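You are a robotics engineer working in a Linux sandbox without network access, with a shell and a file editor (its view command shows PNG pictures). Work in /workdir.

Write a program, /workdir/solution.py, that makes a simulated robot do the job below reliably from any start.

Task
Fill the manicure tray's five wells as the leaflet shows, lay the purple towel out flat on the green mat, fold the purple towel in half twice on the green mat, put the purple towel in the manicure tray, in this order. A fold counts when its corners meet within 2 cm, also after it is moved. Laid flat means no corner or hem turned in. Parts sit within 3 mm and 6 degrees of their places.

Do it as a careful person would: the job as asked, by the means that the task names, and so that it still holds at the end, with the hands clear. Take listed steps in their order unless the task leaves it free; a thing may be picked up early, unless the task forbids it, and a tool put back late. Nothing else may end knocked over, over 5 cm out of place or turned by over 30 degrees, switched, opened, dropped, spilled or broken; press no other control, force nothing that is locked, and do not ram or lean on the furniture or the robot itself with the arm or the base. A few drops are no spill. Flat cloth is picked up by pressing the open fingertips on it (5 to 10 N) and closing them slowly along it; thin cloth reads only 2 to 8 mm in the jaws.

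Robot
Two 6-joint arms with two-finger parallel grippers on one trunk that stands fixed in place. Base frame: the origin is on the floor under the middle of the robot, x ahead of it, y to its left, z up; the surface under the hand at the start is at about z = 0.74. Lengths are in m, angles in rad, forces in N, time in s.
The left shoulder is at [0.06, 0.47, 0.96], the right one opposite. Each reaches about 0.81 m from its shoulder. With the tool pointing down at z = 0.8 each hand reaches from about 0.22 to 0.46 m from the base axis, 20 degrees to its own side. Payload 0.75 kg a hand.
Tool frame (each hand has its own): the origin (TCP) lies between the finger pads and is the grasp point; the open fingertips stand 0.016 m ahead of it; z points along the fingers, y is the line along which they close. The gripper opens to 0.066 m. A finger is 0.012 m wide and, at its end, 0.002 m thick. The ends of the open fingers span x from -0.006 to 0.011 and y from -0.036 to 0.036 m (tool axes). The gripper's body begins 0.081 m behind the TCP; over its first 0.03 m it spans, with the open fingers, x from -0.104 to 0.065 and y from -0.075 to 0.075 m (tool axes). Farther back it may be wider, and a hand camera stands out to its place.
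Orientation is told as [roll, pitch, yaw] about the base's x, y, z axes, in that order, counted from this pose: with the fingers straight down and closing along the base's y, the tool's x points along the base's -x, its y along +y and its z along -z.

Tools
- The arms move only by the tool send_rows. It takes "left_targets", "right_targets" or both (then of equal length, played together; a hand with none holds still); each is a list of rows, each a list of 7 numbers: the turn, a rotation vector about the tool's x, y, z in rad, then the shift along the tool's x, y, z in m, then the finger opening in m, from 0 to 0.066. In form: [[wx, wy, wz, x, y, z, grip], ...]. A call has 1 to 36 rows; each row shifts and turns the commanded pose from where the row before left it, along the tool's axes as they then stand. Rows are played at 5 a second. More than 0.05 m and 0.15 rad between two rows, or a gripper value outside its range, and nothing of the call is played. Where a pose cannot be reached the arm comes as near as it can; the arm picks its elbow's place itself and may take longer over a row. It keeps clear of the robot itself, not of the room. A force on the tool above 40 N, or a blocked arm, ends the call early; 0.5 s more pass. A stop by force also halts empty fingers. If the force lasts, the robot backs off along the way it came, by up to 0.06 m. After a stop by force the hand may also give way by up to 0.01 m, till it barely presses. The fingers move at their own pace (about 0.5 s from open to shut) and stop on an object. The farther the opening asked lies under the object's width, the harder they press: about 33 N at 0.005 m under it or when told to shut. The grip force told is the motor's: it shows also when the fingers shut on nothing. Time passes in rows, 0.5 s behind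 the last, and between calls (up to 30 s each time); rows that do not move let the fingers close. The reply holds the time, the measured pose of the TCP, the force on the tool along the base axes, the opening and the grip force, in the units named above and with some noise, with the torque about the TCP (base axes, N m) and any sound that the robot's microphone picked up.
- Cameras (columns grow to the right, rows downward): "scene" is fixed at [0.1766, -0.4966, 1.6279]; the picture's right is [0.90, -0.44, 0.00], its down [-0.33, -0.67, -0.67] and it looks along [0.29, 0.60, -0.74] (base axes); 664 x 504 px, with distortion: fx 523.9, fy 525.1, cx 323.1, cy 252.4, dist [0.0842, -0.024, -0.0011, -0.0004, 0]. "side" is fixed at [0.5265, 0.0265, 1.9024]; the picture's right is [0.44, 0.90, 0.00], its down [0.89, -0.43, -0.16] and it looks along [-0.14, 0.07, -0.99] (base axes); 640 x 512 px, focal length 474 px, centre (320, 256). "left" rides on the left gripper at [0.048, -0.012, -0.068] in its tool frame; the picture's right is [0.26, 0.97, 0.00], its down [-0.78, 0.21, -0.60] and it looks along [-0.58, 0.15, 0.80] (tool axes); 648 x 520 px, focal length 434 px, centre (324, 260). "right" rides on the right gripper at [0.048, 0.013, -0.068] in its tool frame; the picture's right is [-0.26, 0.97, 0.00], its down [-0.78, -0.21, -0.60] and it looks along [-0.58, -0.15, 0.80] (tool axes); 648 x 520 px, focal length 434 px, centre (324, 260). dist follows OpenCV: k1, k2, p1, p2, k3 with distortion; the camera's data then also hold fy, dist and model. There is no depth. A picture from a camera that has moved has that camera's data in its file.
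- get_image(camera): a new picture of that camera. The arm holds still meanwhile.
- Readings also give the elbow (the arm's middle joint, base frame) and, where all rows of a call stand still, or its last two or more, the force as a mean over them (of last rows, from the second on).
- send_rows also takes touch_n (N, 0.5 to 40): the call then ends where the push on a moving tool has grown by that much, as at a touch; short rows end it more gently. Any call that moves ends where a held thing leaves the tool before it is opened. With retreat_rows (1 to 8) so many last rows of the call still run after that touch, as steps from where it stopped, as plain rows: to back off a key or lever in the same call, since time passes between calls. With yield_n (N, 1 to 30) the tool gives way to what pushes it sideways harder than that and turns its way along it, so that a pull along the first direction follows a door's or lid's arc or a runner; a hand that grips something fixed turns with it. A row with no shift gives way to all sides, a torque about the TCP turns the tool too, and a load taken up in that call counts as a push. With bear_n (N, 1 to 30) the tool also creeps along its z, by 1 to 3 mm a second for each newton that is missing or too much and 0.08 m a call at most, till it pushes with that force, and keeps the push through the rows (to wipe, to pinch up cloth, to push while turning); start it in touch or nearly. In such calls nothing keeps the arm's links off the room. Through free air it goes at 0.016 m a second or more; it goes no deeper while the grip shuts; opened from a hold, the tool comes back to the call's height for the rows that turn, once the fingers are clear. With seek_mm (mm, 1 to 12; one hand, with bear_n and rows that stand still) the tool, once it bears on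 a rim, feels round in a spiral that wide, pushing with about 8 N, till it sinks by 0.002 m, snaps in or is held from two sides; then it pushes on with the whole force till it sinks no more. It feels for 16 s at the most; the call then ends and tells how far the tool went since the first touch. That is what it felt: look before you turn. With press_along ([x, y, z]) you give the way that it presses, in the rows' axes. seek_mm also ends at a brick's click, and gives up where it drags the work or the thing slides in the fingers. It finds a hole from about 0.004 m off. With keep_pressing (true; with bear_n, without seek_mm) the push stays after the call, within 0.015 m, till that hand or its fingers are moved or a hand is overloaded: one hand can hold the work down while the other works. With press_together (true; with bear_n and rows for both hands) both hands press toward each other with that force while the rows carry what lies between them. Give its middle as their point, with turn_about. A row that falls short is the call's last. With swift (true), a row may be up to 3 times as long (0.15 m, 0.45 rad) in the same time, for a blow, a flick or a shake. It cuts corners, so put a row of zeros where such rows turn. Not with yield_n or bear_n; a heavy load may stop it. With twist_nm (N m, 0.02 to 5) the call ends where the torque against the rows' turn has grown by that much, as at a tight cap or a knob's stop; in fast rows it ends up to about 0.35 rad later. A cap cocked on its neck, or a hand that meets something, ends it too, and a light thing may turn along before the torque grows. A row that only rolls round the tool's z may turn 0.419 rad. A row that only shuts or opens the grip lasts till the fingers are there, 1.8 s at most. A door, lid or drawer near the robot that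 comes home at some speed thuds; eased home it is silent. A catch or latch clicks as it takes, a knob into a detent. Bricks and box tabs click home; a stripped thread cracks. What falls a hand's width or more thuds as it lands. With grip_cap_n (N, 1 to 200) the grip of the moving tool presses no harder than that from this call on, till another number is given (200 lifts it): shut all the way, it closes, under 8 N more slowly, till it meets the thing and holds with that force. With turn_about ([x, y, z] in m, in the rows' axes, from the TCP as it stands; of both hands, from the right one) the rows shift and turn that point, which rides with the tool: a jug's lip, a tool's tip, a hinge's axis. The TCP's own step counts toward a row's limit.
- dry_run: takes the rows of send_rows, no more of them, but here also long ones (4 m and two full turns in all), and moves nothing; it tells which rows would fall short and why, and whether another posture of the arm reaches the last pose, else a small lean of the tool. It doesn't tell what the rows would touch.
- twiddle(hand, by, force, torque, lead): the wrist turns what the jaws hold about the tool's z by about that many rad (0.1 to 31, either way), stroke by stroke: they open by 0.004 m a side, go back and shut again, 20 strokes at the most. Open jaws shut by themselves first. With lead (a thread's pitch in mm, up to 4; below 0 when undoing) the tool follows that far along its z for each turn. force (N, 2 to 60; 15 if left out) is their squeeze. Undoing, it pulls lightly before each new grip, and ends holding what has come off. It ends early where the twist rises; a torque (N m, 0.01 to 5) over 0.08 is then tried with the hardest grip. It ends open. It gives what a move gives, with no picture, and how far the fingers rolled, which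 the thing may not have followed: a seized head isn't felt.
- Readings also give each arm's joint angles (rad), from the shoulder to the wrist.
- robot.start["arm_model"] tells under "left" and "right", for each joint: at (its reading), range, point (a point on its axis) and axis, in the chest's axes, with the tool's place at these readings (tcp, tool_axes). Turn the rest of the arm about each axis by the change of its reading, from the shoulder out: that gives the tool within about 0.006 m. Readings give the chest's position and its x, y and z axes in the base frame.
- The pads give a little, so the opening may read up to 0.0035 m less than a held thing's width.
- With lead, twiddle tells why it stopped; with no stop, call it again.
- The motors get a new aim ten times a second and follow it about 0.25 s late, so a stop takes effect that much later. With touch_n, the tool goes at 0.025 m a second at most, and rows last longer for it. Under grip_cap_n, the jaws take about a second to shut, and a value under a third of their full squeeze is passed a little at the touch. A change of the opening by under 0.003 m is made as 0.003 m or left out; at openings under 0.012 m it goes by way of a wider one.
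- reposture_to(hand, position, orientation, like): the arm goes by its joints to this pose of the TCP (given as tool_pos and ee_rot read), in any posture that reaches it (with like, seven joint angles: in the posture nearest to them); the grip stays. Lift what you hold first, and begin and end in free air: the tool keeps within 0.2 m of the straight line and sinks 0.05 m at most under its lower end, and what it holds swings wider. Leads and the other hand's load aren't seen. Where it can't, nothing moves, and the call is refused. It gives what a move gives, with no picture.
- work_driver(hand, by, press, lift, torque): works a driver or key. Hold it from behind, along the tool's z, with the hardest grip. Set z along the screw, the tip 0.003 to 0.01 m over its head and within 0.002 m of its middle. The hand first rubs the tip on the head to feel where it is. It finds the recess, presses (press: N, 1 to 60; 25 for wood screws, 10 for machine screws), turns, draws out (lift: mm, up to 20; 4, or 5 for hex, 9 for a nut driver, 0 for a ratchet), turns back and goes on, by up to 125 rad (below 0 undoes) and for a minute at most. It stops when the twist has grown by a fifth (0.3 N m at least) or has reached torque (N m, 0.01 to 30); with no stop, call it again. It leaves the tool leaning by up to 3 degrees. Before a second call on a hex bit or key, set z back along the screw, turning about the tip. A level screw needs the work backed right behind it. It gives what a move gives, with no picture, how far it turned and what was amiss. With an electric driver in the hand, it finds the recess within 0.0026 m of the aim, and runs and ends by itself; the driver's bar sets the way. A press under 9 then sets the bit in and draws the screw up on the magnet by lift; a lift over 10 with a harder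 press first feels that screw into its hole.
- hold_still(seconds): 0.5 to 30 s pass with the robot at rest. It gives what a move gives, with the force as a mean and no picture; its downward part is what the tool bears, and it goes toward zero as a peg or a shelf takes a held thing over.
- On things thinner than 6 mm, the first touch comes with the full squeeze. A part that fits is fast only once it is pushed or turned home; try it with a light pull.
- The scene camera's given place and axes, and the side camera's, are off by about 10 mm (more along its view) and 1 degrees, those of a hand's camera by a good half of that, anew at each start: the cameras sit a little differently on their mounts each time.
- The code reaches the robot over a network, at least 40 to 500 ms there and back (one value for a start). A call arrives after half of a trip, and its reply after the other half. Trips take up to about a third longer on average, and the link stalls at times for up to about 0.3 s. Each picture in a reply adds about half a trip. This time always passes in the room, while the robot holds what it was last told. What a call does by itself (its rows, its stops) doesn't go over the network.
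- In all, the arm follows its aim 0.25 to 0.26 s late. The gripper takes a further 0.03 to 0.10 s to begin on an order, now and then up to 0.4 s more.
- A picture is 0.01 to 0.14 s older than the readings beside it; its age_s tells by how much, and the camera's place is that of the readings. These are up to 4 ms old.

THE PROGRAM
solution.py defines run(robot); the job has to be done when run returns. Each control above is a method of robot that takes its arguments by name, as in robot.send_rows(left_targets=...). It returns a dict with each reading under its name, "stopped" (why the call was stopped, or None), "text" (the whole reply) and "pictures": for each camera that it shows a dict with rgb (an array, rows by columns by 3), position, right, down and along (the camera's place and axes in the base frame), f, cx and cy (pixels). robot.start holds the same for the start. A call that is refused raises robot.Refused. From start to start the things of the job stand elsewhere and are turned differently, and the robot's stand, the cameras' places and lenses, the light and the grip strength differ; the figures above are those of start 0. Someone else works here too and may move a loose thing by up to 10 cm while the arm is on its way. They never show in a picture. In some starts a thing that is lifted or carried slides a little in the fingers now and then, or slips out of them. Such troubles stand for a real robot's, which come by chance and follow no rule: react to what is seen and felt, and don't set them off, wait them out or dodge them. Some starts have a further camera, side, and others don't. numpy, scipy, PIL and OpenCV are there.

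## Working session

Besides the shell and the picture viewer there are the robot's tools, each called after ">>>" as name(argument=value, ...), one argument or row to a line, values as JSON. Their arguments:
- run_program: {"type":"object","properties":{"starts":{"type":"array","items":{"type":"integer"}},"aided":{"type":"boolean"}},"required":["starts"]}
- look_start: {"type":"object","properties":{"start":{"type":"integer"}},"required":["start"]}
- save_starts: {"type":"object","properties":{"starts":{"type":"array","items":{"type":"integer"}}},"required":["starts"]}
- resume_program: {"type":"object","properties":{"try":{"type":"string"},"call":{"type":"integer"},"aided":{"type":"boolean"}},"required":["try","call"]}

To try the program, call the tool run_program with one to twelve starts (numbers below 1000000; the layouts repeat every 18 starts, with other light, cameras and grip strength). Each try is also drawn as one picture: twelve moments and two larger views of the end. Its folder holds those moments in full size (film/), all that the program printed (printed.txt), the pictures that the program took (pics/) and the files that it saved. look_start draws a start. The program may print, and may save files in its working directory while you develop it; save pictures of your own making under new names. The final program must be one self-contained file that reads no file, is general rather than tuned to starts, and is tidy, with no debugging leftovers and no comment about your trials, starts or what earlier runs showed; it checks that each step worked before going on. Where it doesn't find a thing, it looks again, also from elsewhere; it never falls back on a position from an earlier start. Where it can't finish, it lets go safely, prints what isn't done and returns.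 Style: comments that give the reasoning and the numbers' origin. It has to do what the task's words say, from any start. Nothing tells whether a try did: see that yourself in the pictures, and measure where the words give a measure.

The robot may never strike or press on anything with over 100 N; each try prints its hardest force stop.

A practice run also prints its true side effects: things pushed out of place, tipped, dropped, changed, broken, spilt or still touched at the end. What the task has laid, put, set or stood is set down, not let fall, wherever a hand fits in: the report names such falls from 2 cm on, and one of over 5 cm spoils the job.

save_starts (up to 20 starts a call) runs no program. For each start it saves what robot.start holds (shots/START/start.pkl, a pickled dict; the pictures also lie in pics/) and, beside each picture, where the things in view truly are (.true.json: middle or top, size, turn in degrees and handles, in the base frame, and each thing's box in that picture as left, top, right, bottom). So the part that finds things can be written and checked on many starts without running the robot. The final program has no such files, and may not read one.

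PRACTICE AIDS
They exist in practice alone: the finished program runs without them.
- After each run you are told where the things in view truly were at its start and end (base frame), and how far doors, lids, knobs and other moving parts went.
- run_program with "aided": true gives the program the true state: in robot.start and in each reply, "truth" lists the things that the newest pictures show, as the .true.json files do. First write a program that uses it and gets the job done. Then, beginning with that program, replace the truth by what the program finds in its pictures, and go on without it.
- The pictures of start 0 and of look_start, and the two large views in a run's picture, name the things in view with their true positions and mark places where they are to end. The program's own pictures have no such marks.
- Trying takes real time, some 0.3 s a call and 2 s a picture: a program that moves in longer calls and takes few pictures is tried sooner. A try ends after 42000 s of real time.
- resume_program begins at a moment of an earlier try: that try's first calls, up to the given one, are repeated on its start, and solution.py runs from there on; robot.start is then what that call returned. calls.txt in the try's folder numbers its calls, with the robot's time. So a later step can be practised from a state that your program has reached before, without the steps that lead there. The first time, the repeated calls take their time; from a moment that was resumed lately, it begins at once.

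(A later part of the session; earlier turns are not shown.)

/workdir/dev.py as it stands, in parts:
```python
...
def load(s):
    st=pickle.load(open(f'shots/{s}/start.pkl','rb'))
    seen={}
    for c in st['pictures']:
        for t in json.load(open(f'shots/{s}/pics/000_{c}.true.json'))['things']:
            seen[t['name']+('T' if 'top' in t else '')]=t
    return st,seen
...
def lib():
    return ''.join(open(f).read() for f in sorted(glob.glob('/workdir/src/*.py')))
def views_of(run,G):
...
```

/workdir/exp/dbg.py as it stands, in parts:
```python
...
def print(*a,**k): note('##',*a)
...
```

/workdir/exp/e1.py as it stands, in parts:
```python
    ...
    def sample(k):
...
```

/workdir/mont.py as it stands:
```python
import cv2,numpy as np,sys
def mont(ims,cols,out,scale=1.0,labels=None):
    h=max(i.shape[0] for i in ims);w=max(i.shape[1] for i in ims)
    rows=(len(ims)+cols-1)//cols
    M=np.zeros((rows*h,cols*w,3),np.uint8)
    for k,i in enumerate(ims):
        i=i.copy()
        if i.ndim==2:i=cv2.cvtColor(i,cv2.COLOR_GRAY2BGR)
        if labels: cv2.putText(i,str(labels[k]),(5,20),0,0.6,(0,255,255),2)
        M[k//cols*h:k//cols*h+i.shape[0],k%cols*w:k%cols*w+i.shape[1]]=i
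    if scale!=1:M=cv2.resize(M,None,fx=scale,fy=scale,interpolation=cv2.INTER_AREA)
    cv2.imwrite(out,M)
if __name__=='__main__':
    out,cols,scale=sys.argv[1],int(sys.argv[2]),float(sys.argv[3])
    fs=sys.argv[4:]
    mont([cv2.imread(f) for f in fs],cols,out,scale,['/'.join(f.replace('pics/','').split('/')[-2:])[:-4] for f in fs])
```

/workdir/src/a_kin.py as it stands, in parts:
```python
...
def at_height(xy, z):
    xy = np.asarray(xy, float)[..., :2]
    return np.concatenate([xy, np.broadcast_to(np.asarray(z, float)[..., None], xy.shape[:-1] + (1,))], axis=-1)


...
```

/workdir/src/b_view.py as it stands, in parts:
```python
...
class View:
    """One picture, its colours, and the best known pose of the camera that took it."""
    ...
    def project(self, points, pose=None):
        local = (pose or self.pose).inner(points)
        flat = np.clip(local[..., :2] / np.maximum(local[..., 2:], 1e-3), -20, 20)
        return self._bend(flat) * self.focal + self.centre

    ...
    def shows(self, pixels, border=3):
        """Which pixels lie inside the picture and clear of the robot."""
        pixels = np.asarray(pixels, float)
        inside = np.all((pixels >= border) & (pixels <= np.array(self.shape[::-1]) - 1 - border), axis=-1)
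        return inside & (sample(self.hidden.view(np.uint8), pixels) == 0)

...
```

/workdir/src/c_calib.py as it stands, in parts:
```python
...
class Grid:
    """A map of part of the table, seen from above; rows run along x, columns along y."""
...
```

```bash
cd /workdir && cat src/c_calib.py && cat src/f_bench.py
```

```text
# ======================================================================================
# Calibration: where the hands and the cameras truly are
# ======================================================================================

# The mat and the tray serve as calibration targets. Sizes measured in pictures; the tray's
# x axis points to its row of wells.
LANDMARKS = {"mat": np.array([0.369, 0.469, 0.0022]), "tray": np.array([0.275, 0.255, 0.0217])}

# Cross sections of a finger in mm (z, x from, x to, y from, y to; y counts outward from the
# jaw's face), fitted to the fingers' outline in the hand cameras.
FINGER = np.array([[16, -1.8, 8.2, 0.1, 1.7], [-24, -14.1, 16.8, 3.2, 18.1], [-33, -18, 27, 4, 23],
                   [-45, -24, 31, 5, 25], [-55, -24, 29, 5, 26], [-81, -22, 22, 5, 26]]) / 1000
FINGER_MIDDLE = 0.003   # the fingertips' middle lies this far along the tool's x

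# One standard deviation of each thing that may be wrong with an arm's readings. Together they
# give the few millimetres and 2 to 6 degrees that the data sheet names.
ARM_SPREAD = np.r_[0.015, 0.008, 0.01, 0.05, 0.03, 0.06,      # joint zeros, rad
                   1e-4, 0.0007, 0.002, 0.006, 0.01, 0.02,    # sag, rad per N m
                   [0.004] * 6,                               # gear ratios
                   [0.008] * 3, [0.002] * 3,                  # turn and place of the hand on the wrist
                   [0.005] * 3]                               # place of the shoulder
FIXED_CAMERA_SPREAD = np.r_[[0.02] * 3, [0.015] * 3]
PLAY_SPREAD = np.r_[[0.0015] * 3, [0.0004] * 3]               # what no model foresees, per picture
UNKNOWN_PLACE = np.array([0.05, 0.05, 0.2])
EDGE_NOISE = 2.0    # pixels; generous, because neighbouring edge points err together


def finger_corners(sections, width, sign):
    return np.array([[x, sign * (y + width / 2), z] for z, x0, x1, y0, y1 in sections
                     for x in (x0, x1) for y in (y0, y1)])


def fit_camera_mount(views, told_mount):
    """The camera's pose in the tool frame, from the outline of the open fingers."""
    # Across pictures the background averages out, while the black fingers stay put.
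    bright = np.mean([view.value for view in views], axis=0)
    dark = bright < 0.55 * np.median(bright[:100])
    points, normals = (np.vstack(part) for part in zip(*[outlines(b)[0] for b in blobs(dark, 3000)[:2]]))
    steps = np.arange(-4.0, 4.01, 0.5)
    profile = sample(bright, points[:, None] + steps[:, None] * normals[:, None])
    rise = profile[:, -1:] - profile[:, :1]
    inside = np.clip((profile[:, -1:] - profile) / (np.abs(rise) + 1e-6), 0, 1)
    points = points + normals * (steps[0] - 0.25 + 0.5 * inside.sum(1))[:, None]
    points = points[views[0].shows(points, 6) & (rise[:, 0] > 0.1) & (points[:, 1] < 400)][::2]
    wedge = [FINGER[0], FINGER[0] + 1.3 * (FINGER[1] - FINGER[0])]   # the straight part that shows

    def gaps(twist):
        return np.min([hull_gap(points, views[0].project(finger_corners(wedge, OPEN, sign), told_mount.nudged(twist)))
                       for sign in (-1, 1)], axis=0) / EDGE_NOISE

    twist, _ = robust_fit(gaps, np.zeros(6), [0.006] * 3 + [0.007] * 3, [40, 30, 20, 10, 5, 3, 2, 1, 1, 0.7])
    return told_mount.nudged(twist)


def gravity_torques(points, axes, tool):
    """Rough weight torque on each joint; the masses need only be in proportion."""
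    masses = ((1, 0.8, (points[1] + points[2]) / 2), (2, 0.7, (points[2] + points[3]) / 2),
              (4, 0.3, tool.outer([0, 0, -0.16])), (5, 0.5, tool.outer([-0.015, 0, -0.1])))
    torques = np.zeros(6)
    for last, mass, centre in masses:
        arms = centre - points
        torques[:last + 1] += 9.81 * mass * (axes[:, 1] * arms[:, 0] - axes[:, 0] * arms[:, 1])[:last + 1]
    return torques


def outline_gap(rays, eye, landmark):
    """Angle by which a camera's rays pass outside a landmark; `eye` is its pose in that one's frame."""
    size = LANDMARKS[landmark]
    return box_gap(rays @ eye.R.T, eye.p, size * [-0.5, -0.5, 0], size * [0.5, 0.5, 1])


class Calibration:
    """A running least-squares estimate of the arms' errors, the fixed cameras and the landmarks."""

    def __init__(self, start):
        spreads = {name: ARM_SPREAD if name in SHOULDER else FIXED_CAMERA_SPREAD for name in start["pictures"]}
        spreads.update({name: UNKNOWN_PLACE for name in LANDMARKS})
        ends = np.cumsum([len(spread) for spread in spreads.values()])
        self.slot = {name: slice(end - len(spreads[name]), end) for name, end in zip(spreads, ends)}
        self.x = np.zeros(ends[-1])
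        self.cov = np.diag(np.concatenate(list(spreads.values())) ** 2)
        self.told_mount = {side: read_pose(start, side).inv() @ View(side, start["pictures"][side]).told
                           for side in SHOULDER}
        self.mount = dict(self.told_mount)

    def frame(self, landmark, x=None):
        place = (self.x if x is None else x)[self.slot[landmark]]
        return Pose(at_height(place, TABLE_Z), turn_z(place[2]))

    def put(self, landmark, place):
        """Start a landmark afresh from a rough (x, y, yaw)."""
        self.x[self.slot[landmark]] = place
        self.loosen(landmark, UNKNOWN_PLACE)

    def loosen(self, name, spread):
        self.cov[self.slot[name], self.slot[name]] += np.diag(np.square(spread))

    def true_tool(self, side, read, joints, x=None):
        """Where the tool is, given where it is read."""
        e = (self.x if x is None else x)[self.slot[side]]
        points, axes, plain = joint_frames(side, joints)
        bent = joints + e[:6] + e[6:12] * gravity_torques(points, axes, plain) + e[12:18] * joints
        tool = joint_frames(side, bent)[2] @ plain.inv() @ read @ Pose(e[21:24], turn(e[18:21]))
        return tool.shifted(e[24:27])

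    def reading_for(self, side, tool):
        """The inverse of true_tool."""
        read = tool
        for _ in range(3):
            read = read @ self.true_tool(side, read, joints_for(side, read)).inv() @ tool
        return read

    def camera_pose(self, view, x=None):
        name = view.camera
        if name not in SHOULDER:
            return view.told.nudged((self.x if x is None else x)[self.slot[name]])
        return self.true_tool(name, view.told @ self.told_mount[name].inv(), view.joints, x) @ self.mount[name]

    def _slopes(self, view):
        """The camera's twist for a unit change of each unknown."""
        slopes = np.zeros((len(self.x), 6))
        if view.camera not in SHOULDER:
            slopes[self.slot[view.camera]] = np.eye(6)
            return slopes
        points, axes, tool = joint_frames(view.camera, view.joints)
        by_joint = np.c_[axes, np.cross(axes, view.pose.p - points)]
        still = np.zeros((3, 3))
        slopes[self.slot[view.camera]] = np.vstack([
            by_joint, by_joint * gravity_torques(points, axes, tool)[:, None], by_joint * view.joints[:, None],
            np.c_[tool.R.T, np.cross(tool.R.T, view.pose.p - tool.p)], np.c_[still, tool.R.T], np.c_[still, np.eye(3)]])
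        return slopes

    def gaps(self, view, landmark, pose=None, x=None):
        """Pixels by which a view's edge points miss a landmark's outline."""
        eye = self.frame(landmark, x).inv() @ (pose or view.pose)
        return view.f * outline_gap(view.marks[landmark], eye, landmark)

    def adjust(self, views, scales, learn=True):
        """Fit all unknowns to the views' landmark edges; `scales` as in robust_fit.

        Each view also gets a little play of its own, which is eliminated before each solve.
        With `learn` the result becomes the prior for later views.
        """
        x, prior = self.x.copy(), np.linalg.inv(self.cov)
        play = np.zeros((len(views), 6))
        for scale in scales:
            normal, pull, own = prior.copy(), prior @ (self.x - x), []
            for view, twist in zip(views, play):
                view.pose = self.camera_pose(view, x).nudged(twist)
                slopes = self._slopes(view)
                own_normal, own_pull, link = np.diag(PLAY_SPREAD ** -2), -twist / PLAY_SPREAD ** 2, 0 * slopes
                for landmark in view.marks:
                    gaps = self.gaps(view, landmark, x=x)
                    rates = np.array([self.gaps(view, landmark, view.pose.nudged(step), x) - gaps
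                                      for step in np.eye(6) * 1e-5]) / 1e-5
                    weighted = rates / (EDGE_NOISE * (1 + (gaps / scale) ** 2)) ** 2
                    square, miss = weighted @ rates.T, weighted @ gaps
                    both = slopes.copy()   # moving the landmark is the same as moving the camera back
                    both[self.slot[landmark]] = -np.array([
                        [0, 0, 0, 1, 0, 0], [0, 0, 0, 0, 1, 0],
                        [*UP, *np.cross(UP, view.pose.p - self.frame(landmark, x).p)]])
                    normal += both @ square @ both.T
                    pull -= both @ miss
                    own_normal, own_pull, link = own_normal + square, own_pull - miss, link + both @ square
                own_cov = np.linalg.inv(own_normal)
                normal -= link @ own_cov @ link.T
                pull -= link @ own_cov @ own_pull
                own.append((own_cov, own_pull, link))
            step = np.linalg.solve(normal, pull)
            x += step
            play += [own_cov @ (own_pull - link.T @ step) for own_cov, own_pull, link in own]
        for view, twist in zip(views, play):
            view.pose = self.camera_pose(view, x).nudged(twist)
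        if learn:
            self.x, self.cov = x, np.linalg.inv(normal)
        return x


def read_pose(reply, side):
    return Pose(reply[side + "_tool_pos"], Rotation.from_euler("xyz", reply[side + "_ee_rot"]).as_matrix() @ DOWN_POSE)


def read_joints(reply, side):
    return np.delete(reply[side + "_joint angles"], 2)   # the third of the seven is a dummy


def bare_table(view):
    return (view.sat < 0.19) & (view.value > 0.25)


def mark_landmark(view, landmark, frame, slack, clutter=False):
    """Note in the view the rays along the outline of a landmark that lies within `slack` of `frame`.

    `clutter` masks the things whose own outlines must not be taken for it.
    """
    size = LANDMARKS[landmark]
    mask = np.zeros(view.shape, bool)
    for patch in blobs(view.paint("green" if landmark == "mat" else "wood") & ~view.hidden, 200):
        spots = frame.inner(view.on_level(np.argwhere(patch)[::15, ::-1], TABLE_Z + size[2] / 2))
        if np.mean(np.all(np.abs(spots[:, :2]) < size[:2] / 2 + slack, axis=1)) > 0.6:
            mask |= patch
    ground = bare_table(view) if landmark == "mat" else bare_table(view) | view.paint("green")
    points = view.edge_points(mask, ground & np.logical_not(clutter))
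    view.marks.pop(landmark, None)
    if len(points) >= 20:
        view.marks[landmark] = view.rays(points)


def tray_votes(view, frame, clutter):
    """For pixels 4 to 20 mm inside and outside the tray's expected outline, whether they bear it out."""
    pixels = np.argwhere(~(view.hidden | clutter)[::5, ::5]) * 5
    rows, columns = pixels.T
    spots = view.on_level(pixels[:, ::-1], TABLE_Z)
    gaps = outline_gap(view.rays(pixels[:, ::-1]), frame.inv() @ view.pose, "tray") * norm(spots - view.pose.p)
    wood, ground = view.paint("wood")[rows, columns], (bare_table(view) | view.paint("green"))[rows, columns]
    telling = (np.abs(np.abs(gaps) - 0.012) < 0.008) & (wood | ground) & (norm(spots - frame.p) < 0.3)
    return (wood == (gaps < 0))[telling]


class Grid:
    """A map of part of the table, seen from above; rows run along x, columns along y."""

    def __init__(self, low, high, cell):
        self.low, self.cell = np.asarray(low, float)[:2], cell
        self.xy = np.stack(np.meshgrid(np.arange(low[0], high[0], cell), np.arange(low[1], high[1], cell),
                                       indexing="ij"), axis=-1)
        self.shape = self.xy.shape[:2]

    def cells(self, xy):
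        """(column, row) of points, as `sample` and OpenCV take them."""
        return ((np.asarray(xy)[..., :2] - self.low) / self.cell)[..., ::-1]

    def points(self, cells):
        return np.asarray(cells)[..., ::-1] * self.cell + self.low


WORK_AREA = ((0.12, -0.75), (0.92, 0.9))   # all of the table that either arm can reach


def search_landmark(views, landmark):
    """Rough (x, y, yaw) of the mat or the tray anywhere in the work area, or None."""
    size, grid = LANDMARKS[landmark], Grid(*WORK_AREA, 0.005)
    votes, seen = np.zeros(grid.shape), np.zeros(grid.shape)
    for view in views:
        pixels = view.project(at_height(grid.xy, TABLE_Z + size[2] * 0.7))
        vote = view.paint("green" if landmark == "mat" else "wood").astype(float) - bare_table(view)
        vote = sample(vote, pixels) * view.shows(pixels)
        votes, seen = votes + vote, seen + np.abs(vote)
    votes = (votes / np.maximum(seen, 1)).astype(np.float32)
    offsets = Grid((-0.35, -0.35), (0.3525, 0.3525), grid.cell).xy
    best = (0.45, None)   # a clear view of the real thing scores near 1
    for yaw in np.radians(np.arange(-90, 90, 3)):
        beyond = (np.abs(offsets @ turn_z(yaw)[:2, :2]) - size[:2] / 2).max(axis=-1)
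        inside, rim = beyond < 0, (beyond >= 0) & (beyond < 0.025)
        score = cv2.filter2D(votes, -1, (0.7 * inside / inside.sum() - 0.3 * rim / rim.sum()).astype(np.float32),
                             borderType=cv2.BORDER_CONSTANT)
        if score.max() > best[0]:
            best = (score.max(), np.r_[grid.xy.reshape(-1, 2)[score.argmax()], yaw])
    return best[1]


# ======================================================================================
# The workplace: what stands where, and how a hand gets about in it
# ======================================================================================

TRAVEL_Z = TABLE_Z + 0.22   # a carried bottle clears a standing one at this height of the TCP

# The bench's fixed surroundings in the mat's frame, measured in the scene camera's pictures.
WALL_Y = 0.575              # the wall on the left
TABLE_FRONT = -0.225        # the table's front edge
BOARDS = ((0.19, -0.26, 0.26), (0.135, -1.1, -0.48))   # leaflet stands: front foot x, y from, y to
BOARD_SLOPE, BOARD_HEIGHT = 0.6, 0.27                  # they lean back by 0.6 rad
OTHER_KIT = ((-0.15, -1.1, 0.0), (0.15, -0.565, 0.05))  # someone else's work, to the right
PLINTH = ((-0.3, -0.7, 0.0), (0.18, 0.7, 0.845))       # the robot's own, in the base frame


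class Bench:
    """What is known of the things on the table, and the moves that keep clear of them."""

    def __init__(self, rig):
        self.rig, self.cal = rig, rig.cal
        self.places = {}     # part -> pose of its foot, for the parts that stand or lie about
        self.loads = {}      # side -> (part, its pose in the tool's frame)
        self.heap = None     # search tree of points in the towel, as long as that is only in the way

    @property
    def mat(self):
        return self.cal.frame("mat")

    @property
    def tray(self):
        return self.cal.frame("tray")

    def ground(self, xy):
        """The points of the table, the mat or the tray that lie at these places."""
        points = at_height(xy, TABLE_Z)
        for landmark, size in LANDMARKS.items():
            local = self.cal.frame(landmark).inner(points)[..., :2]
            points[..., 2] = np.where(np.all(np.abs(local) < size[:2] / 2, axis=-1), TABLE_Z + size[2], points[..., 2])
        sunken = box_distance(self.tray.inner(points)[..., :2], *COMPARTMENT) < 0
        points[..., 2] = np.where(sunken, TABLE_Z + TRAY_FLOOR, points[..., 2])
        return points

    # ---- clearance ----

    def gap(self, points, ignore=(), ground=True):
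        """The least distance from these points to anything known."""
        local = self.mat.inner(points)
        gaps = [WALL_Y - local[:, 1], box_distance(local, *OTHER_KIT), box_distance(points, *PLINTH)]
        for foot, y_from, y_to in BOARDS:
            front = (foot - local[:, 0]) * np.cos(BOARD_SLOPE) + local[:, 2] * np.sin(BOARD_SLOPE)
            gaps.append(np.max([front, y_from - local[:, 1], local[:, 1] - y_to, local[:, 2] - BOARD_HEIGHT], axis=0))
        if ground:
            gaps.append(points[:, 2] - MAT_Z)
        if "tray" not in ignore:
            size = LANDMARKS["tray"]
            gaps.append(box_distance(self.tray.inner(points), size * [-0.5, -0.5, 0], size * [0.5, 0.5, 1]))
        gaps += [part.distance(pose.inner(points)) for part, pose in self.places.items() if part not in ignore]
        if self.heap is not None:   # soft, and known only by a hull that is too large
            gaps.append(0.004 + self.heap.query(points, distance_upper_bound=0.04)[0])
        return float(np.min(gaps))

    def room(self, side, tool, width=OPEN, ignore=(), touching=False):
        """The gap round the arm at a pose; with `touching`, the fingertips may be on the ground."""
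        body, jaws = arm_points(side, tool), jaw_points(width)
        if side in self.loads and self.loads[side][0] not in ignore:
            part, held = self.loads[side]
            jaws = np.vstack([jaw_points(part.grip_width), held.outer(part.skin)])
        return min(self.gap(body, ignore), self.gap(tool.outer(jaws), ignore, ground=not touching))

    def apart(self, side, tool, other=None):
        """The gap between this arm at a pose and the other one, where it is or at `other`."""
        other = other or self.rig.aim[OTHER[side]]
        clouds = [np.vstack([arm_points(arm, pose), pose.outer(jaw_points(OPEN))])[::2]
                  for arm, pose in ((side, tool), (OTHER[side], other))]
        return float(cdist(*clouds).min())

    def allows(self, side, tool, spare=0.012):
        return reachable(side, tool, -0.015) and reachable(side, self.cal.reading_for(side, tool), spare)

    # ---- travel ----

    def hub(self, side, yaw=None):
        """A pose in free air in front of the shoulder, where the hand can turn any way."""
        place = SHOULDER[side] + [0.27, MIRROR[side] * 0.10, 0.05]
        return Pose(place, tool_axes(heading(outward(side, place)) if yaw is None else yaw))

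    def _swing(self, side, start, end):
        """Poses from start to end with the joints moving evenly, so that none runs into its stop."""
        first, last = joints_for(side, start), joints_for(side, end)
        path = []
        for share in np.linspace(0, 1, 3 + int(np.abs(last - first).max() / 0.2))[1:-1]:
            pose = joint_frames(side, first + share * (last - first))[2]
            path.append(pose.shifted(UP * max(0.0, min(start.p[2], end.p[2]) - pose.p[2])))
        return path + [end]

    def route(self, side, goal, height=TRAVEL_Z):
        """Up to the travel height, across, and down; by way of the hub where that gives more room."""
        start = self.rig.aim[side]
        up, over = (drawn_in(side, pose.shifted(UP * max(0.0, height - pose.p[2])), 0.012) for pose in (start, goal))
        best = None
        for pull in (0.0, 0.3, 0.6, 1.0):
            stops = [up]
            for end in (up, over) if pull else ():
                q, home = joints_for(side, end), joints_for(side, self.hub(side))
                stops.append(joint_frames(side, q + pull * (home - q) * [1, 1, 1, 1, 1, 0])[2])
            path = [pose for a, b in zip(stops, stops[1:] + [over]) for pose in self._swing(side, a, b)]
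            room = min(self.room(side, pose) for pose in path[:-1])
            if best is None or room > best[0] + 0.003:
                best = (room, path)
            if room > min(0.03, self.room(side, up), self.room(side, over)) - 0.002:
                break
        return [up] + best[1] + [goal]

    def low_height(self, side, goal):
        """The lowest travel height at which hand and load keep 2 cm from everything, or nearest to that."""
        def room(height):
            route = self.route(side, goal, height)[1:-1]
            between = [a.blend(b, share) for a, b in zip(route, route[1:]) for share in (0.25, 0.5, 0.75)]
            return min(0.02, *(self.room(side, pose) for pose in route + between))

        best = (-np.inf, None)
        for height in max(self.rig.aim[side].p[2], goal.p[2]) + np.array([0.0, 0.025, 0.05, 0.08, 0.12]):
            best = max(best, (round(room(height), 3), -height))
            if best[0] >= 0.02:
                break
        return -best[1]

    def travel(self, goals, height=TRAVEL_Z, step=0.035, **options):
        routes = {}
        for side, goal in goals.items():
            if side in self.rig.adrift:
                self.rig.move(side, self.route(side, goal, height)[0])
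                self.rig.refresh_command(side)
            self.rig.trim[side][:] = 0
            routes[side] = self.route(side, goal, height)
        count = max(len(route) for route in routes.values())
        routes = {side: route + route[-1:] * (count - len(route)) for side, route in routes.items()}
        if len(routes) == 2 and min(self.apart("left", *pair) for pair in zip(routes["left"], routes["right"])) < 0.05:
            first = max(SHOULDER, key=lambda side: MIRROR[side] * self.rig.aim[side].p[1])   # it is in the other's way
            self.rig.follow({first: routes.pop(first)}, step, **options)
        self.rig.follow(routes, step, **options)

    # ---- looking ----

    def viewpoint(self, side, target, yaw, distance, lean=0.0, other=None):
        """A tool pose that has the target in the gap between the open fingers, or None.

        The hand leans outward by as much more than `lean` as it takes to get there. It keeps
        away from the other hand, if that one's pose is given as `other`.
        """
        window = unit([-0.4, -0.1 * MIRROR[side], 0.9])
        bearing = heading(outward(side, target))
        for extra in np.arange(0, 1.0, 0.07):
            for twist in (0.0, 0.3, -0.3):
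                R = tool_axes(yaw + twist, lean + extra, bearing)
                tool = Pose(target - R @ (window * distance + self.cal.told_mount[side].p), R)
                if (tool.p[0] > 0.2 and self.allows(side, tool, 0.02) and self.room(side, tool) > 0.035
                        and (other is None or self.apart(side, tool, other) > 0.07)):
                    return tool
        return None

    def fixed_views(self, pictures=None):
        """Pictures of the fixed cameras, leaving out one that is dazzled."""
        views = [self.rig.look(camera, pictures and pictures[camera]) for camera in self.rig.fixed_cameras]
        return [view for view in views if np.median(view.value) < 0.93 and view.paint("green").any()]

    def clutter(self, view):
        """Where the parts are in a view, with a margin."""
        poses = {**self.places, **{part: self.rig.tool(side) @ held for side, (part, held) in self.loads.items()}}
        mask = np.zeros(view.shape, bool)
        for part, pose in poses.items():
            points = pose.outer(part.skin + 0.005 * unit((part.skin - UP * part.height / 2) / [1, 1, 3]))
            if view.pose.inner(points)[:, 2].min() > 0.01:
                mask |= hull_mask(view.shape, view.project(points))
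        return grown(mask, 5)

    def mark(self, view, slack=0.02, landmarks=tuple(LANDMARKS)):
        clutter = self.clutter(view)
        for landmark in landmarks:
            mark_landmark(view, landmark, self.cal.frame(landmark), slack, clutter)

    def find_landmarks_roughly(self):
        pictures = self.rig.robot.start["pictures"]
        views = [self.rig.look(side, pictures[side]) for side in SHOULDER] + self.fixed_views(pictures)
        for yaw in (0.0, 0.8, -0.8, None):
            found = {landmark: search_landmark(views, landmark) for landmark in LANDMARKS}
            if all(place is not None for place in found.values()):
                for landmark, place in found.items():
                    self.cal.put(landmark, place)
                return
            if yaw is not None:
                self.rig.follow({side: [self.hub(side, yaw * MIRROR[side])] for side in SHOULDER}, rest=1)
                views += [self.rig.look(side) for side in SHOULDER] + self.fixed_views()
        raise Setback("the mat or the tray is nowhere to be seen")

    def survey(self):
        """Calibrate by showing both hand cameras the landmarks from many sides. Returns the views."""
        self.find_landmarks_roughly()
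        half = LANDMARKS["mat"] / 2
        middle, tray = self.mat.p, self.tray.p
        near_left, far_left, near_right, far_right = (self.mat.outer(half * [x, y, 0]) for y in (1, -1) for x in (-1, 1))
        # (target, yaw, distance, lean): the yaws and leans vary so that each wrist joint's error shows.
        tour = {"left": [(tray, 1.1, 0.36, 0), (tray, 0.1, 0.40, 0), (tray, 0.0, 0.36, 0.5), (far_left, -0.6, 0.36, 0.3),
                         (middle, -1.2, 0.50, 0.2), (tray, -1.3, 0.34, 0.2), (near_left, -2.3, 0.32, 0),
                         (near_left, -0.6, 0.33, 0), (near_left, 1.2, 0.36, 0)],
                "right": [(middle, 1.2, 0.48, 0.2), (far_right, 0.6, 0.36, 0.3), (near_right, 2.3, 0.30, 0),
                          (far_right, 2.0, 0.36, 0.3), (near_right, 0.9, 0.42, 0.4), (near_right, 0.3, 0.32, 0),
                          (far_right, -0.7, 0.36, 0.3), (near_right, -1.0, 0.34, 0), (near_right, 1.5, 0.38, 0)]}
        views = []
        for stop in range(len(tour["left"])):
            goals = {side: self.viewpoint(side, *tour[side][stop]) or self.hub(side) for side in SHOULDER}
            self.travel(goals, rest=1)
            views += [self.rig.look(side) for side in SHOULDER]
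            if stop in (2, 5):
                views += self.fixed_views()
        for side in SHOULDER:
            own = [view for view in views if view.camera == side]
            for view in own:   # so far the fingers were masked where they are told to be
                view.hidden[:] = False
            self.cal.mount[side] = fit_camera_mount(own, self.cal.told_mount[side])
            for view in own:
                self.rig.hide_fingers(view, OPEN)
        for view in views:
            self.mark(view, 0.08, ["mat"])
        self.cal.adjust(views, [80, 60, 40, 25, 15, 8, 5, 3], learn=False)
        self.find_tray(views)
        for view in views:
            self.mark(view, 0.05)
        self.cal.adjust(views, [80, 60, 40, 25, 15, 8, 5, 3, 2, 1.5, 1.5])
        return views

    def find_tray(self, views):
        place = search_landmark(views, "tray")
        if place is None:
            raise Setback("the tray is nowhere to be seen")
        self.cal.put("tray", turn_wells_forward(views, place))

    def tray_in_place(self, views):
        votes = [tray_votes(view, self.tray, self.clutter(view)) for view in views]
        return sum(np.sum(~vote) for vote in votes) < 30 + 0.08 * sum(map(len, votes))

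    def register(self, views):
        """Refine the poses of fresh views by the landmarks' edges. Tells whether the tray is where it was."""
        in_place = self.tray_in_place(views)
        for view in views:
            self.mark(view, landmarks=LANDMARKS if in_place else ["mat"])
        self.cal.loosen("tray", [0.001, 0.001, 0.004])   # it is light, and a part going in may nudge it
        self.cal.adjust(views, [12, 6, 3, 2, 1.5])
        return in_place

    def sweep(self):
        """Registered pictures of the whole workplace from several sides; follows the tray if it has moved."""
        views = []
        for spot_left, spot_right, yaw in (((0.1, 0.42), (-0.05, -0.05), 0.5), ((-0.12, 0.45), (-0.1, -0.35), -0.4),
                                           ((-0.08, 0.15), (0.0, -0.35), 1.2), ((0.05, 0.42), (-0.1, -0.3), 0.1)):
            self.travel({side: self.viewpoint(side, self.mat.outer([*spot, 0]), yaw * MIRROR[side], 0.4) or self.hub(side)
                         for side, spot in (("left", spot_left), ("right", spot_right)) if side not in self.loads}, rest=1)
            views += [self.rig.look(side) for side in SHOULDER if side not in self.loads]
        views += self.fixed_views()
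        if not self.register(views):
            self.find_tray(views)
            for view in views:
                self.mark(view, 0.05)
                view.tray = self.tray
            self.cal.adjust(views, [40, 25, 15, 8, 5, 3, 2, 1.5])
        return views

    def find_heap(self, views):
        """Note where the towel is: in the places that look purple from all sides."""
        spots = Grid(*WORK_AREA, 0.01).xy.reshape(-1, 2)
        masks = [ndimage.binary_fill_holes(view.paint("purple")) for view in views]
        inside = []
        for z in TABLE_Z + np.arange(0.005, 0.1, 0.01):
            spots = spots[painted_share(views, masks, at_height(spots, z), 3) > 0.85]
            inside += list(at_height(spots, z))
        self.heap = cKDTree(inside) if inside else None
```

```bash
cd /workdir && cat > exp/wb1.py <<'E'
from dev import *
exec(lib())
np.set_printoptions(precision=2,suppress=True,linewidth=200)
for s in sorted(map(int,os.listdir('shots'))):
    st,seen=load(s); m=np.array(seen['green matT']['top'])
    out=[]
    for c,p in sorted(st['pictures'].items()):
        v=View(c,p)
        g=Grid((m[0]-.2,m[1]-.55),(m[0]+.17,m[1]-.28),.01).xy.reshape(-1,2)
        g2=Grid((m[0]-.2,m[1]+.27),(m[0]+.17,m[1]+.55),.01).xy.reshape(-1,2)
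        g3=Grid((m[0]-.22,m[1]-.27),(m[0]-.2,m[1]+.27),.01).xy.reshape(-1,2)
        t=np.array(seen['manicure tray']['centre'])
        g2=g2[np.abs(g2-t[:2]).max(1)>.17]
        px=v.project(at_height(np.vstack([g,g2]),.74)); px=px[v.shows(px)]
        col=sample(np.asarray(p['rgb'],float),px) if len(px) else np.zeros((0,3))
        col=col[col.min(1)>60] if len(col) else col
        if len(col)<20: out.append(f'{c[:2]} -------------- {v.gains}'); continue
        sh=np.median(col/col.mean(1,keepdims=True),0)
        out.append(f'{c[:2]} {int(np.median(col))} {1/sh}'+('' if np.abs(1/sh-v.gains).max()<.03 else f' !!{v.gains}'))
    print(s,*out,sep=' | ')
E
python3 - < exp/wb1.py
```

```text
0 | le 144 [0.97 0.99 1.05] | ri 159 [0.97 1.   1.03] | sc 150 [0.97 0.99 1.05] !![0.94 0.98 1.09] | si 145 [0.97 1.   1.03]
1 | le 137 [0.96 0.99 1.05] | ri 156 [0.99 0.99 1.01] | sc 131 [0.93 1.   1.08] !![0.91 1.   1.12] | si 146 [0.97 1.   1.03]
2 | le 167 [0.97 0.99 1.06] | ri 161 [0.94 0.99 1.07] | sc 173 [0.99 0.99 1.02] !![0.96 0.98 1.07] | si 140 [0.93 1.   1.09] !![0.9  0.99 1.14]
3 | le 123 [0.93 0.99 1.09] | ri 126 [0.97 1.   1.03] | sc 132 [0.94 1.   1.06] !![0.91 1.   1.11] | si 140 [0.96 1.   1.04]
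4 | le 170 [0.97 0.99 1.04] | ri 153 [0.97 1.   1.04] | sc 131 [0.96 0.99 1.05] !![0.93 0.99 1.09] | si 144 [0.99 0.99 1.02]
5 | le 145 [1.02 1.   0.99] | ri 159 [1. 1. 1.] | sc 138 [1.01 1.   0.98] !![0.99 1.   1.02] | si 135 [1.02 1.   0.98]
6 | le 182 [0.97 1.   1.03] | ri 159 [0.99 1.01 1.  ] | sc 144 [0.97 1.01 1.02] !![0.94 1.   1.06] | si 139 [0.97 1.01 1.02]
7 | le -------------- [0.92 1.   1.09] | ri 154 [0.97 1.   1.04] | sc 147 [0.94 1.   1.06] !![0.92 1.   1.1 ] | si 138 [0.95 1.   1.06]
8 | le 141 [1.01 0.99 1.  ] | ri 147 [1.01 0.99 1.  ] | sc 119 [1.01 0.99 1.  ] !![0.98 0.99 1.04] | si 134 [1.04 0.99 0.98]
9 | le 160 [0.93 0.99 1.09] | ri 171 [0.9  1.01 1.11] | sc 174 [0.91 1.   1.1 ] !![0.89 1.   1.15] | si 149 [0.93 1.   1.07]
10 | le 178 [0.94 1.   1.07] | ri 160 [0.95 1.01 1.04] | sc 150 [0.97 1.   1.03] | si 167 [0.97 1.   1.04]
11 | le 156 [0.93 1.   1.09] | ri 145 [0.92 1.   1.09] | sc 152 [0.93 1.   1.08] !![0.91 0.99 1.13] | si 138 [0.96 0.99 1.05] !![0.93 0.99 1.1 ]
12 | le 223 [0.98 0.99 1.03] | ri 162 [1.01 1.   0.99] | sc 161 [0.99 1.   1.  ] !![0.97 1.   1.04] | si 168 [0.96 1.   1.03] !![0.94 1.   1.07]
13 | le 158 [0.95 0.99 1.06] | ri 192 [0.95 0.99 1.06] | sc 154 [0.97 0.99 1.04] !![0.94 0.99 1.08] | si 163 [0.95 1.   1.05]
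14 | le 115 [0.95 1.   1.06] | ri 162 [0.96 1.01 1.03] | sc 158 [0.98 1.   1.03] !![0.95 0.99 1.07] | si 155 [0.97 1.   1.04]
15 | le 159 [0.98 0.98 1.04] | ri 162 [0.98 0.99 1.03] | sc 145 [0.95 0.98 1.08] !![0.92 0.98 1.13] | si 254 [1. 1. 1.] !![0.95 0.99 1.07]
16 | le 126 [0.96 1.   1.05] | ri 149 [0.98 0.99 1.02] | sc 151 [0.98 1.   1.02] !![0.96 0.99 1.05] | si 144 [0.99 0.99 1.03]
17 | le 201 [0.94 0.98 1.09] | ri 199 [0.95 0.99 1.06] | sc 169 [0.93 0.99 1.09] !![0.9  0.98 1.14] | si 153 [0.89 1.   1.13] !![0.88 1.   1.17]
18 | le -------------- [0.93 0.99 1.08] | ri 170 [0.97 1.   1.03] | sc 134 [0.94 1.   1.06] !![0.91 1.   1.11] | si 151 [1.   0.99 1.01] !![0.97 0.98 1.05]
19 | le 173 [0.96 0.99 1.05] | ri 187 [0.97 1.   1.04] | sc 161 [0.97 1.   1.03] | si 148 [0.97 1.   1.04]
20 | le 143 [0.98 0.99 1.03] | ri 145 [0.98 1.   1.01] | sc 144 [0.99 1.   1.02] !![0.96 0.99 1.05] | si 164 [0.99 0.99 1.02]
21 | le 171 [0.99 0.99 1.02] | ri 143 [0.95 1.   1.06] | sc 164 [0.97 1.   1.03] !![0.95 0.99 1.07] | si 166 [0.98 1.   1.03]
22 | le 150 [1.01 0.98 1.01] | ri 146 [0.99 0.99 1.02] | sc 138 [0.97 0.99 1.04] !![0.95 0.98 1.08] | si 157 [0.97 1.   1.03]
23 | le 143 [0.92 0.99 1.1 ] | ri 141 [0.91 1.   1.1 ] | sc 137 [0.95 0.98 1.07] !![0.92 0.98 1.12] | si 138 [0.92 1.   1.1 ] !![0.89 0.99 1.16]
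24 | le 158 [0.94 0.98 1.1 ] | ri 151 [0.94 0.98 1.09] | sc 145 [0.96 0.98 1.06] !![0.93 0.98 1.11] | si 166 [0.97 0.99 1.04]
25 | le 177 [1.01 0.99 1.01] | ri 166 [0.97 1.   1.03] | sc 175 [0.97 1.   1.03] !![0.95 0.99 1.07] | si 159 [0.98 0.99 1.03]
26 | le 139 [0.99 0.97 1.04] | ri 178 [1.   0.98 1.02] | sc 121 [0.97 0.98 1.04] !![0.95 0.98 1.08] | si 164 [0.98 1.   1.02]
27 | le 128 [0.97 0.98 1.05] | ri 154 [0.95 0.99 1.06] | sc 106 [0.99 1.02 0.99] !![0.96 1.01 1.03] | si 145 [0.96 0.99 1.05]
28 | le 169 [0.97 1.   1.03] | ri 146 [0.95 1.01 1.04] | sc 158 [0.96 1.   1.04] | si 156 [0.93 1.01 1.06]
29 | le 118 [0.95 0.98 1.08] | ri 192 [0.91 0.99 1.11] | sc 175 [0.9  1.   1.12] !![0.89 0.99 1.17] | si 152 [0.94 0.98 1.09] !![0.91 0.98 1.14]
30 | le 131 [1.01 1.01 0.98] | ri 124 [1.01 1.01 0.98] | sc 138 [1.03 1.01 0.97] | si 138 [0.98 1.01 1.01]
31 | le 152 [0.97 1.   1.04] | ri 174 [0.99 1.   1.01] | sc 136 [0.97 1.   1.03] !![0.95 0.99 1.07] | si 131 [0.97 1.   1.03]
32 | le 140 [1.02 1.   0.99] | ri 164 [1.04 1.01 0.96] | sc 149 [1.01 1.   0.99] !![0.99 0.99 1.02] | si 162 [1.   1.   0.99] !![0.98 0.99 1.03]
33 | le 155 [1. 1. 1.] | ri 157 [1.01 0.99 0.99] | sc 159 [0.94 1.   1.06] !![0.92 0.99 1.1 ] | si 124 [0.96 1.   1.04] !![0.93 0.99 1.09]
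34 | le 137 [1.   0.98 1.02] | ri 161 [1.   0.99 1.02] | sc 129 [0.98 1.   1.03] !![0.95 0.99 1.06] | si 154 [1.01 0.99 1.  ]
35 | le -------------- [0.93 0.98 1.11] | ri 149 [0.9  1.01 1.11] | sc 125 [0.96 0.99 1.05] !![0.93 0.99 1.11] | si 143 [0.96 0.99 1.05] !![0.93 0.99 1.1 ]
36 | le 147 [1.49 0.97 0.77] !![0.92 0.99 1.1 ] | ri 133 [0.95 0.99 1.06] | sc 132 [0.92 1.   1.09] !![0.9  0.99 1.14] | si 135 [0.97 0.99 1.03]
37 | le 136 [0.98 1.01 1.01] | ri 159 [1.01 0.99 1.  ] | sc 151 [0.98 1.02 1.  ] | si 166 [1. 1. 1.] !![0.97 1.   1.03]
38 | le 129 [0.99 0.99 1.03] | ri 127 [0.96 1.   1.03] | sc 123 [0.97 0.99 1.04] !![0.94 0.99 1.08] | si 160 [0.98 1.   1.02]
105 | le -------------- [0.95 0.99 1.07] | ri 159 [0.96 1.   1.03] | sc 139 [0.96 1.   1.05] !![0.93 0.99 1.09] | si 147 [0.96 1.01 1.03]
```

```bash
cd /workdir && cat show.py | head -40; python3 - <<'E'
from dev import *
exec(lib())
np.set_printoptions(precision=2,suppress=True,linewidth=200)
V=views_of('101_start105',globals())
ims=[cv2.imread('shots/105/pics/000_left.png'),cv2.imread('shots/36/pics/000_left.png')]
for i in range(0,26):
    e=V.log[i]
    if e['cam']=='left':
        print(i,e['gains'])
        if len(ims)<8: ims.append(V[i].bgr)
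ims=[cv2.resize(i,(324,260)) for i in ims]
cv2.imwrite('v/m.png',np.vstack([np.hstack(ims[:4]),np.hstack(ims[4:8])]))
E
```

```text
"""show.py run cols scale idx... : logged views with overlays"""
import sys,os
from dev import *
G={};exec(lib(),G);globals().update({k:v for k,v in G.items() if k[:2]!='__'})
def draw(v):
    e=v.e;im=v.bgr.copy()
    fr={k:Pose(at_height(e['x'][e['slot'][k]],.74),turn_z(e['x'][e['slot'][k]][2])) for k in LANDMARKS}
    if os.environ.get('T'):
        mark_landmark(v,'tray',fr['tray'],.12)
        if 'tray' in v.marks: dots(im,v.project(v.pose.outer(v.marks['tray'])),(0,0,255),1)
        P=np.vstack([fr['tray'].outer(rect(np.zeros(3),LANDMARKS['tray'],0,.022,60))]+[fr['tray'].outer(at_height(p.well.p[:2]+(circle(4)*1.414 if p.square else circle(24))*(p.radius+.002),.022)) for p in PARTS])
        dots(im,v.project(P),(255,255,0),1)
    if 'fit' in e:
        p=PARTS[e['fit'][0]];P=Pose(*e['fit'][1:3]);dots(im,v.project(P.outer(rim(v,p,P)[0])),(0,255,255),1)
    for pts,col in e.get('pts',[]): dots(im,v.project(np.array(pts)),col,3 if len(pts)<10 else 1)
    if os.environ.get('C') and 'purple towel' in e['truth']:
        for k,q in enumerate(v.project(np.array(e['truth']['purple towel']['own_corners']))):
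            dots(im,q,(0,255,0),2);cv2.putText(im,str(k),tuple(np.clip(q+4,-99,999).astype(int).tolist()),0,.6,(0,255,0),2)
    return im
if __name__=='__main__':
    if os.path.exists('v/m.png'): os.remove('v/m.png')
    ims=[];lab=[]
    for a in sys.argv[3:]:
        if '_' in a: V=views_of(a.replace('_','_start'),G);r=a;continue
        for i in (range(*map(int,a.split(':'))) if ':' in a else [int(a)]):
            ims.append(draw(V[i]));lab.append(f'{r} {i} {V.log[i]["cam"]}')
    mont(ims,int(sys.argv[1]),'v/m.png',float(sys.argv[2]),lab)
0 [0.95 0.99 1.07]
4 [0.95 0.99 1.07]
6 [0.95 0.99 1.07]
8 [0.95 0.99 1.07]
12 [0.95 0.99 1.07]
14 [0.95 0.99 1.07]
16 [0.95 0.99 1.07]
20 [0.95 0.99 1.07]
22 [0.95 0.99 1.07]
24 [0.95 0.99 1.07]
```

View /workdir/v/m.png

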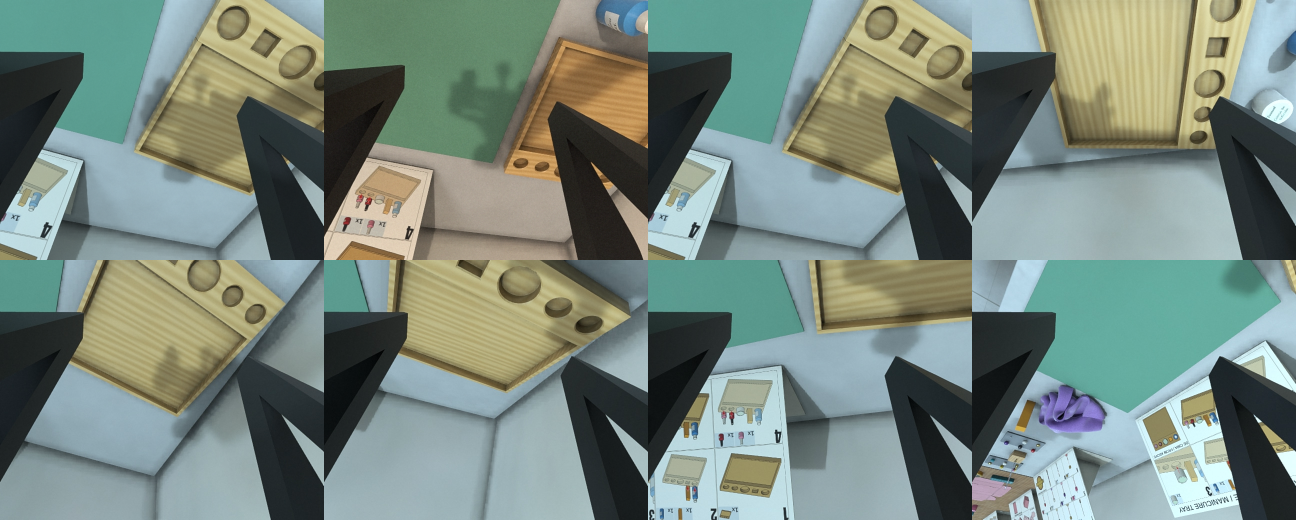

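>>> save_starts(
  starts=[800,801,802,803,804,805,806,807,808,809,810,811,812,813,814,815,816,817,818,819],
)

```text
shots/800: start.pkl, pics/000_scene.true.json, pics/000_right.true.json, pics/000_left.true.json, pics/000_side.true.json
shots/801: start.pkl, pics/000_scene.true.json, pics/000_right.true.json, pics/000_left.true.json, pics/000_side.true.json
shots/802: start.pkl, pics/000_scene.true.json, pics/000_right.true.json, pics/000_left.true.json, pics/000_side.true.json
shots/803: start.pkl, pics/000_scene.true.json, pics/000_right.true.json, pics/000_left.true.json, pics/000_side.true.json
shots/804: start.pkl, pics/000_scene.true.json, pics/000_right.true.json, pics/000_left.true.json, pics/000_side.true.json
shots/805: start.pkl, pics/000_scene.true.json, pics/000_right.true.json, pics/000_left.true.json, pics/000_side.true.json
shots/806: start.pkl, pics/000_scene.true.json, pics/000_right.true.json, pics/000_left.true.json, pics/000_side.true.json
shots/807: start.pkl, pics/000_scene.true.json, pics/000_right.true.json, pics/000_left.true.json, pics/000_side.true.json
shots/808: start.pkl, pics/000_scene.true.json, pics/000_right.true.json, pics/000_left.true.json, pics/000_side.true.json
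shots/809: start.pkl, pics/000_scene.true.json, pics/000_right.true.json, pics/000_left.true.json, pics/000_side.true.json
shots/810: start.pkl, pics/000_scene.true.json, pics/000_right.true.json, pics/000_left.true.json, pics/000_side.true.json
shots/811: start.pkl, pics/000_scene.true.json, pics/000_right.true.json, pics/000_left.true.json, pics/000_side.true.json
shots/812: start.pkl, pics/000_scene.true.json, pics/000_right.true.json, pics/000_left.true.json, pics/000_side.true.json
shots/813: start.pkl, pics/000_scene.true.json, pics/000_right.true.json, pics/000_left.true.json, pics/000_side.true.json
shots/814: start.pkl, pics/000_scene.true.json, pics/000_right.true.json, pics/000_left.true.json, pics/000_side.true.json
shots/815: start.pkl, pics/000_scene.true.json, pics/000_right.true.json, pics/000_left.true.json, pics/000_side.true.json
shots/816: start.pkl, pics/000_scene.true.json, pics/000_right.true.json, pics/000_left.true.json, pics/000_side.true.json
shots/817: start.pkl, pics/000_scene.true.json, pics/000_right.true.json, pics/000_left.true.json, pics/000_side.true.json
shots/818: start.pkl, pics/000_scene.true.json, pics/000_right.true.json, pics/000_left.true.json, pics/000_side.true.json
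shots/819: start.pkl, pics/000_scene.true.json, pics/000_right.true.json, pics/000_left.true.json, pics/000_side.true.json
```

>>> save_starts(
  starts=[820,821,822,823,824,825,826,827,828,829,830,831,832,833,834,835,836,837,838,839],
)

```text
shots/820: start.pkl, pics/000_scene.true.json, pics/000_right.true.json, pics/000_left.true.json, pics/000_side.true.json
shots/821: start.pkl, pics/000_scene.true.json, pics/000_right.true.json, pics/000_left.true.json, pics/000_side.true.json
shots/822: start.pkl, pics/000_scene.true.json, pics/000_right.true.json, pics/000_left.true.json, pics/000_side.true.json
shots/823: start.pkl, pics/000_scene.true.json, pics/000_right.true.json, pics/000_left.true.json, pics/000_side.true.json
shots/824: start.pkl, pics/000_scene.true.json, pics/000_right.true.json, pics/000_left.true.json, pics/000_side.true.json
shots/825: start.pkl, pics/000_scene.true.json, pics/000_right.true.json, pics/000_left.true.json, pics/000_side.true.json
shots/826: start.pkl, pics/000_scene.true.json, pics/000_right.true.json, pics/000_left.true.json, pics/000_side.true.json
shots/827: start.pkl, pics/000_scene.true.json, pics/000_right.true.json, pics/000_left.true.json, pics/000_side.true.json
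shots/828: start.pkl, pics/000_scene.true.json, pics/000_right.true.json, pics/000_left.true.json, pics/000_side.true.json
shots/829: start.pkl, pics/000_scene.true.json, pics/000_right.true.json, pics/000_left.true.json, pics/000_side.true.json
shots/830: start.pkl, pics/000_scene.true.json, pics/000_right.true.json, pics/000_left.true.json, pics/000_side.true.json
shots/831: start.pkl, pics/000_scene.true.json, pics/000_right.true.json, pics/000_left.true.json, pics/000_side.true.json
shots/832: start.pkl, pics/000_scene.true.json, pics/000_right.true.json, pics/000_left.true.json, pics/000_side.true.json
shots/833: start.pkl, pics/000_scene.true.json, pics/000_right.true.json, pics/000_left.true.json, pics/000_side.true.json
shots/834: start.pkl, pics/000_scene.true.json, pics/000_right.true.json, pics/000_left.true.json, pics/000_side.true.json
shots/835: start.pkl, pics/000_scene.true.json, pics/000_right.true.json, pics/000_left.true.json, pics/000_side.true.json
shots/836: start.pkl, pics/000_scene.true.json, pics/000_right.true.json, pics/000_left.true.json, pics/000_side.true.json
shots/837: start.pkl, pics/000_scene.true.json, pics/000_right.true.json, pics/000_left.true.json, pics/000_side.true.json
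shots/838: start.pkl, pics/000_scene.true.json, pics/000_right.true.json, pics/000_left.true.json, pics/000_side.true.json
shots/839: start.pkl, pics/000_scene.true.json, pics/000_right.true.json, pics/000_left.true.json, pics/000_side.true.json
```

>>> save_starts(
  starts=[840,841,842,843,844,845,846,847,848,849,850,851,852,853,854,855,856,857,858,859],
)

```text
shots/840: start.pkl, pics/000_scene.true.json, pics/000_right.true.json, pics/000_left.true.json, pics/000_side.true.json
shots/841: start.pkl, pics/000_scene.true.json, pics/000_right.true.json, pics/000_left.true.json, pics/000_side.true.json
shots/842: start.pkl, pics/000_scene.true.json, pics/000_right.true.json, pics/000_left.true.json, pics/000_side.true.json
shots/843: start.pkl, pics/000_scene.true.json, pics/000_right.true.json, pics/000_left.true.json, pics/000_side.true.json
shots/844: start.pkl, pics/000_scene.true.json, pics/000_right.true.json, pics/000_left.true.json, pics/000_side.true.json
shots/845: start.pkl, pics/000_scene.true.json, pics/000_right.true.json, pics/000_left.true.json, pics/000_side.true.json
shots/846: start.pkl, pics/000_scene.true.json, pics/000_right.true.json, pics/000_left.true.json, pics/000_side.true.json
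shots/847: start.pkl, pics/000_scene.true.json, pics/000_right.true.json, pics/000_left.true.json, pics/000_side.true.json
shots/848: start.pkl, pics/000_scene.true.json, pics/000_right.true.json, pics/000_left.true.json, pics/000_side.true.json
shots/849: start.pkl, pics/000_scene.true.json, pics/000_right.true.json, pics/000_left.true.json, pics/000_side.true.json
shots/850: start.pkl, pics/000_scene.true.json, pics/000_right.true.json, pics/000_left.true.json, pics/000_side.true.json
shots/851: start.pkl, pics/000_scene.true.json, pics/000_right.true.json, pics/000_left.true.json, pics/000_side.true.json
shots/852: start.pkl, pics/000_scene.true.json, pics/000_right.true.json, pics/000_left.true.json, pics/000_side.true.json
shots/853: start.pkl, pics/000_scene.true.json, pics/000_right.true.json, pics/000_left.true.json, pics/000_side.true.json
shots/854: start.pkl, pics/000_scene.true.json, pics/000_right.true.json, pics/000_left.true.json, pics/000_side.true.json
shots/855: start.pkl, pics/000_scene.true.json, pics/000_right.true.json, pics/000_left.true.json, pics/000_side.true.json
shots/856: start.pkl, pics/000_scene.true.json, pics/000_right.true.json, pics/000_left.true.json, pics/000_side.true.json
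shots/857: start.pkl, pics/000_scene.true.json, pics/000_right.true.json, pics/000_left.true.json, pics/000_side.true.json
shots/858: start.pkl, pics/000_scene.true.json, pics/000_right.true.json, pics/000_left.true.json, pics/000_side.true.json
shots/859: start.pkl, pics/000_scene.true.json, pics/000_right.true.json, pics/000_left.true.json, pics/000_side.true.json
```

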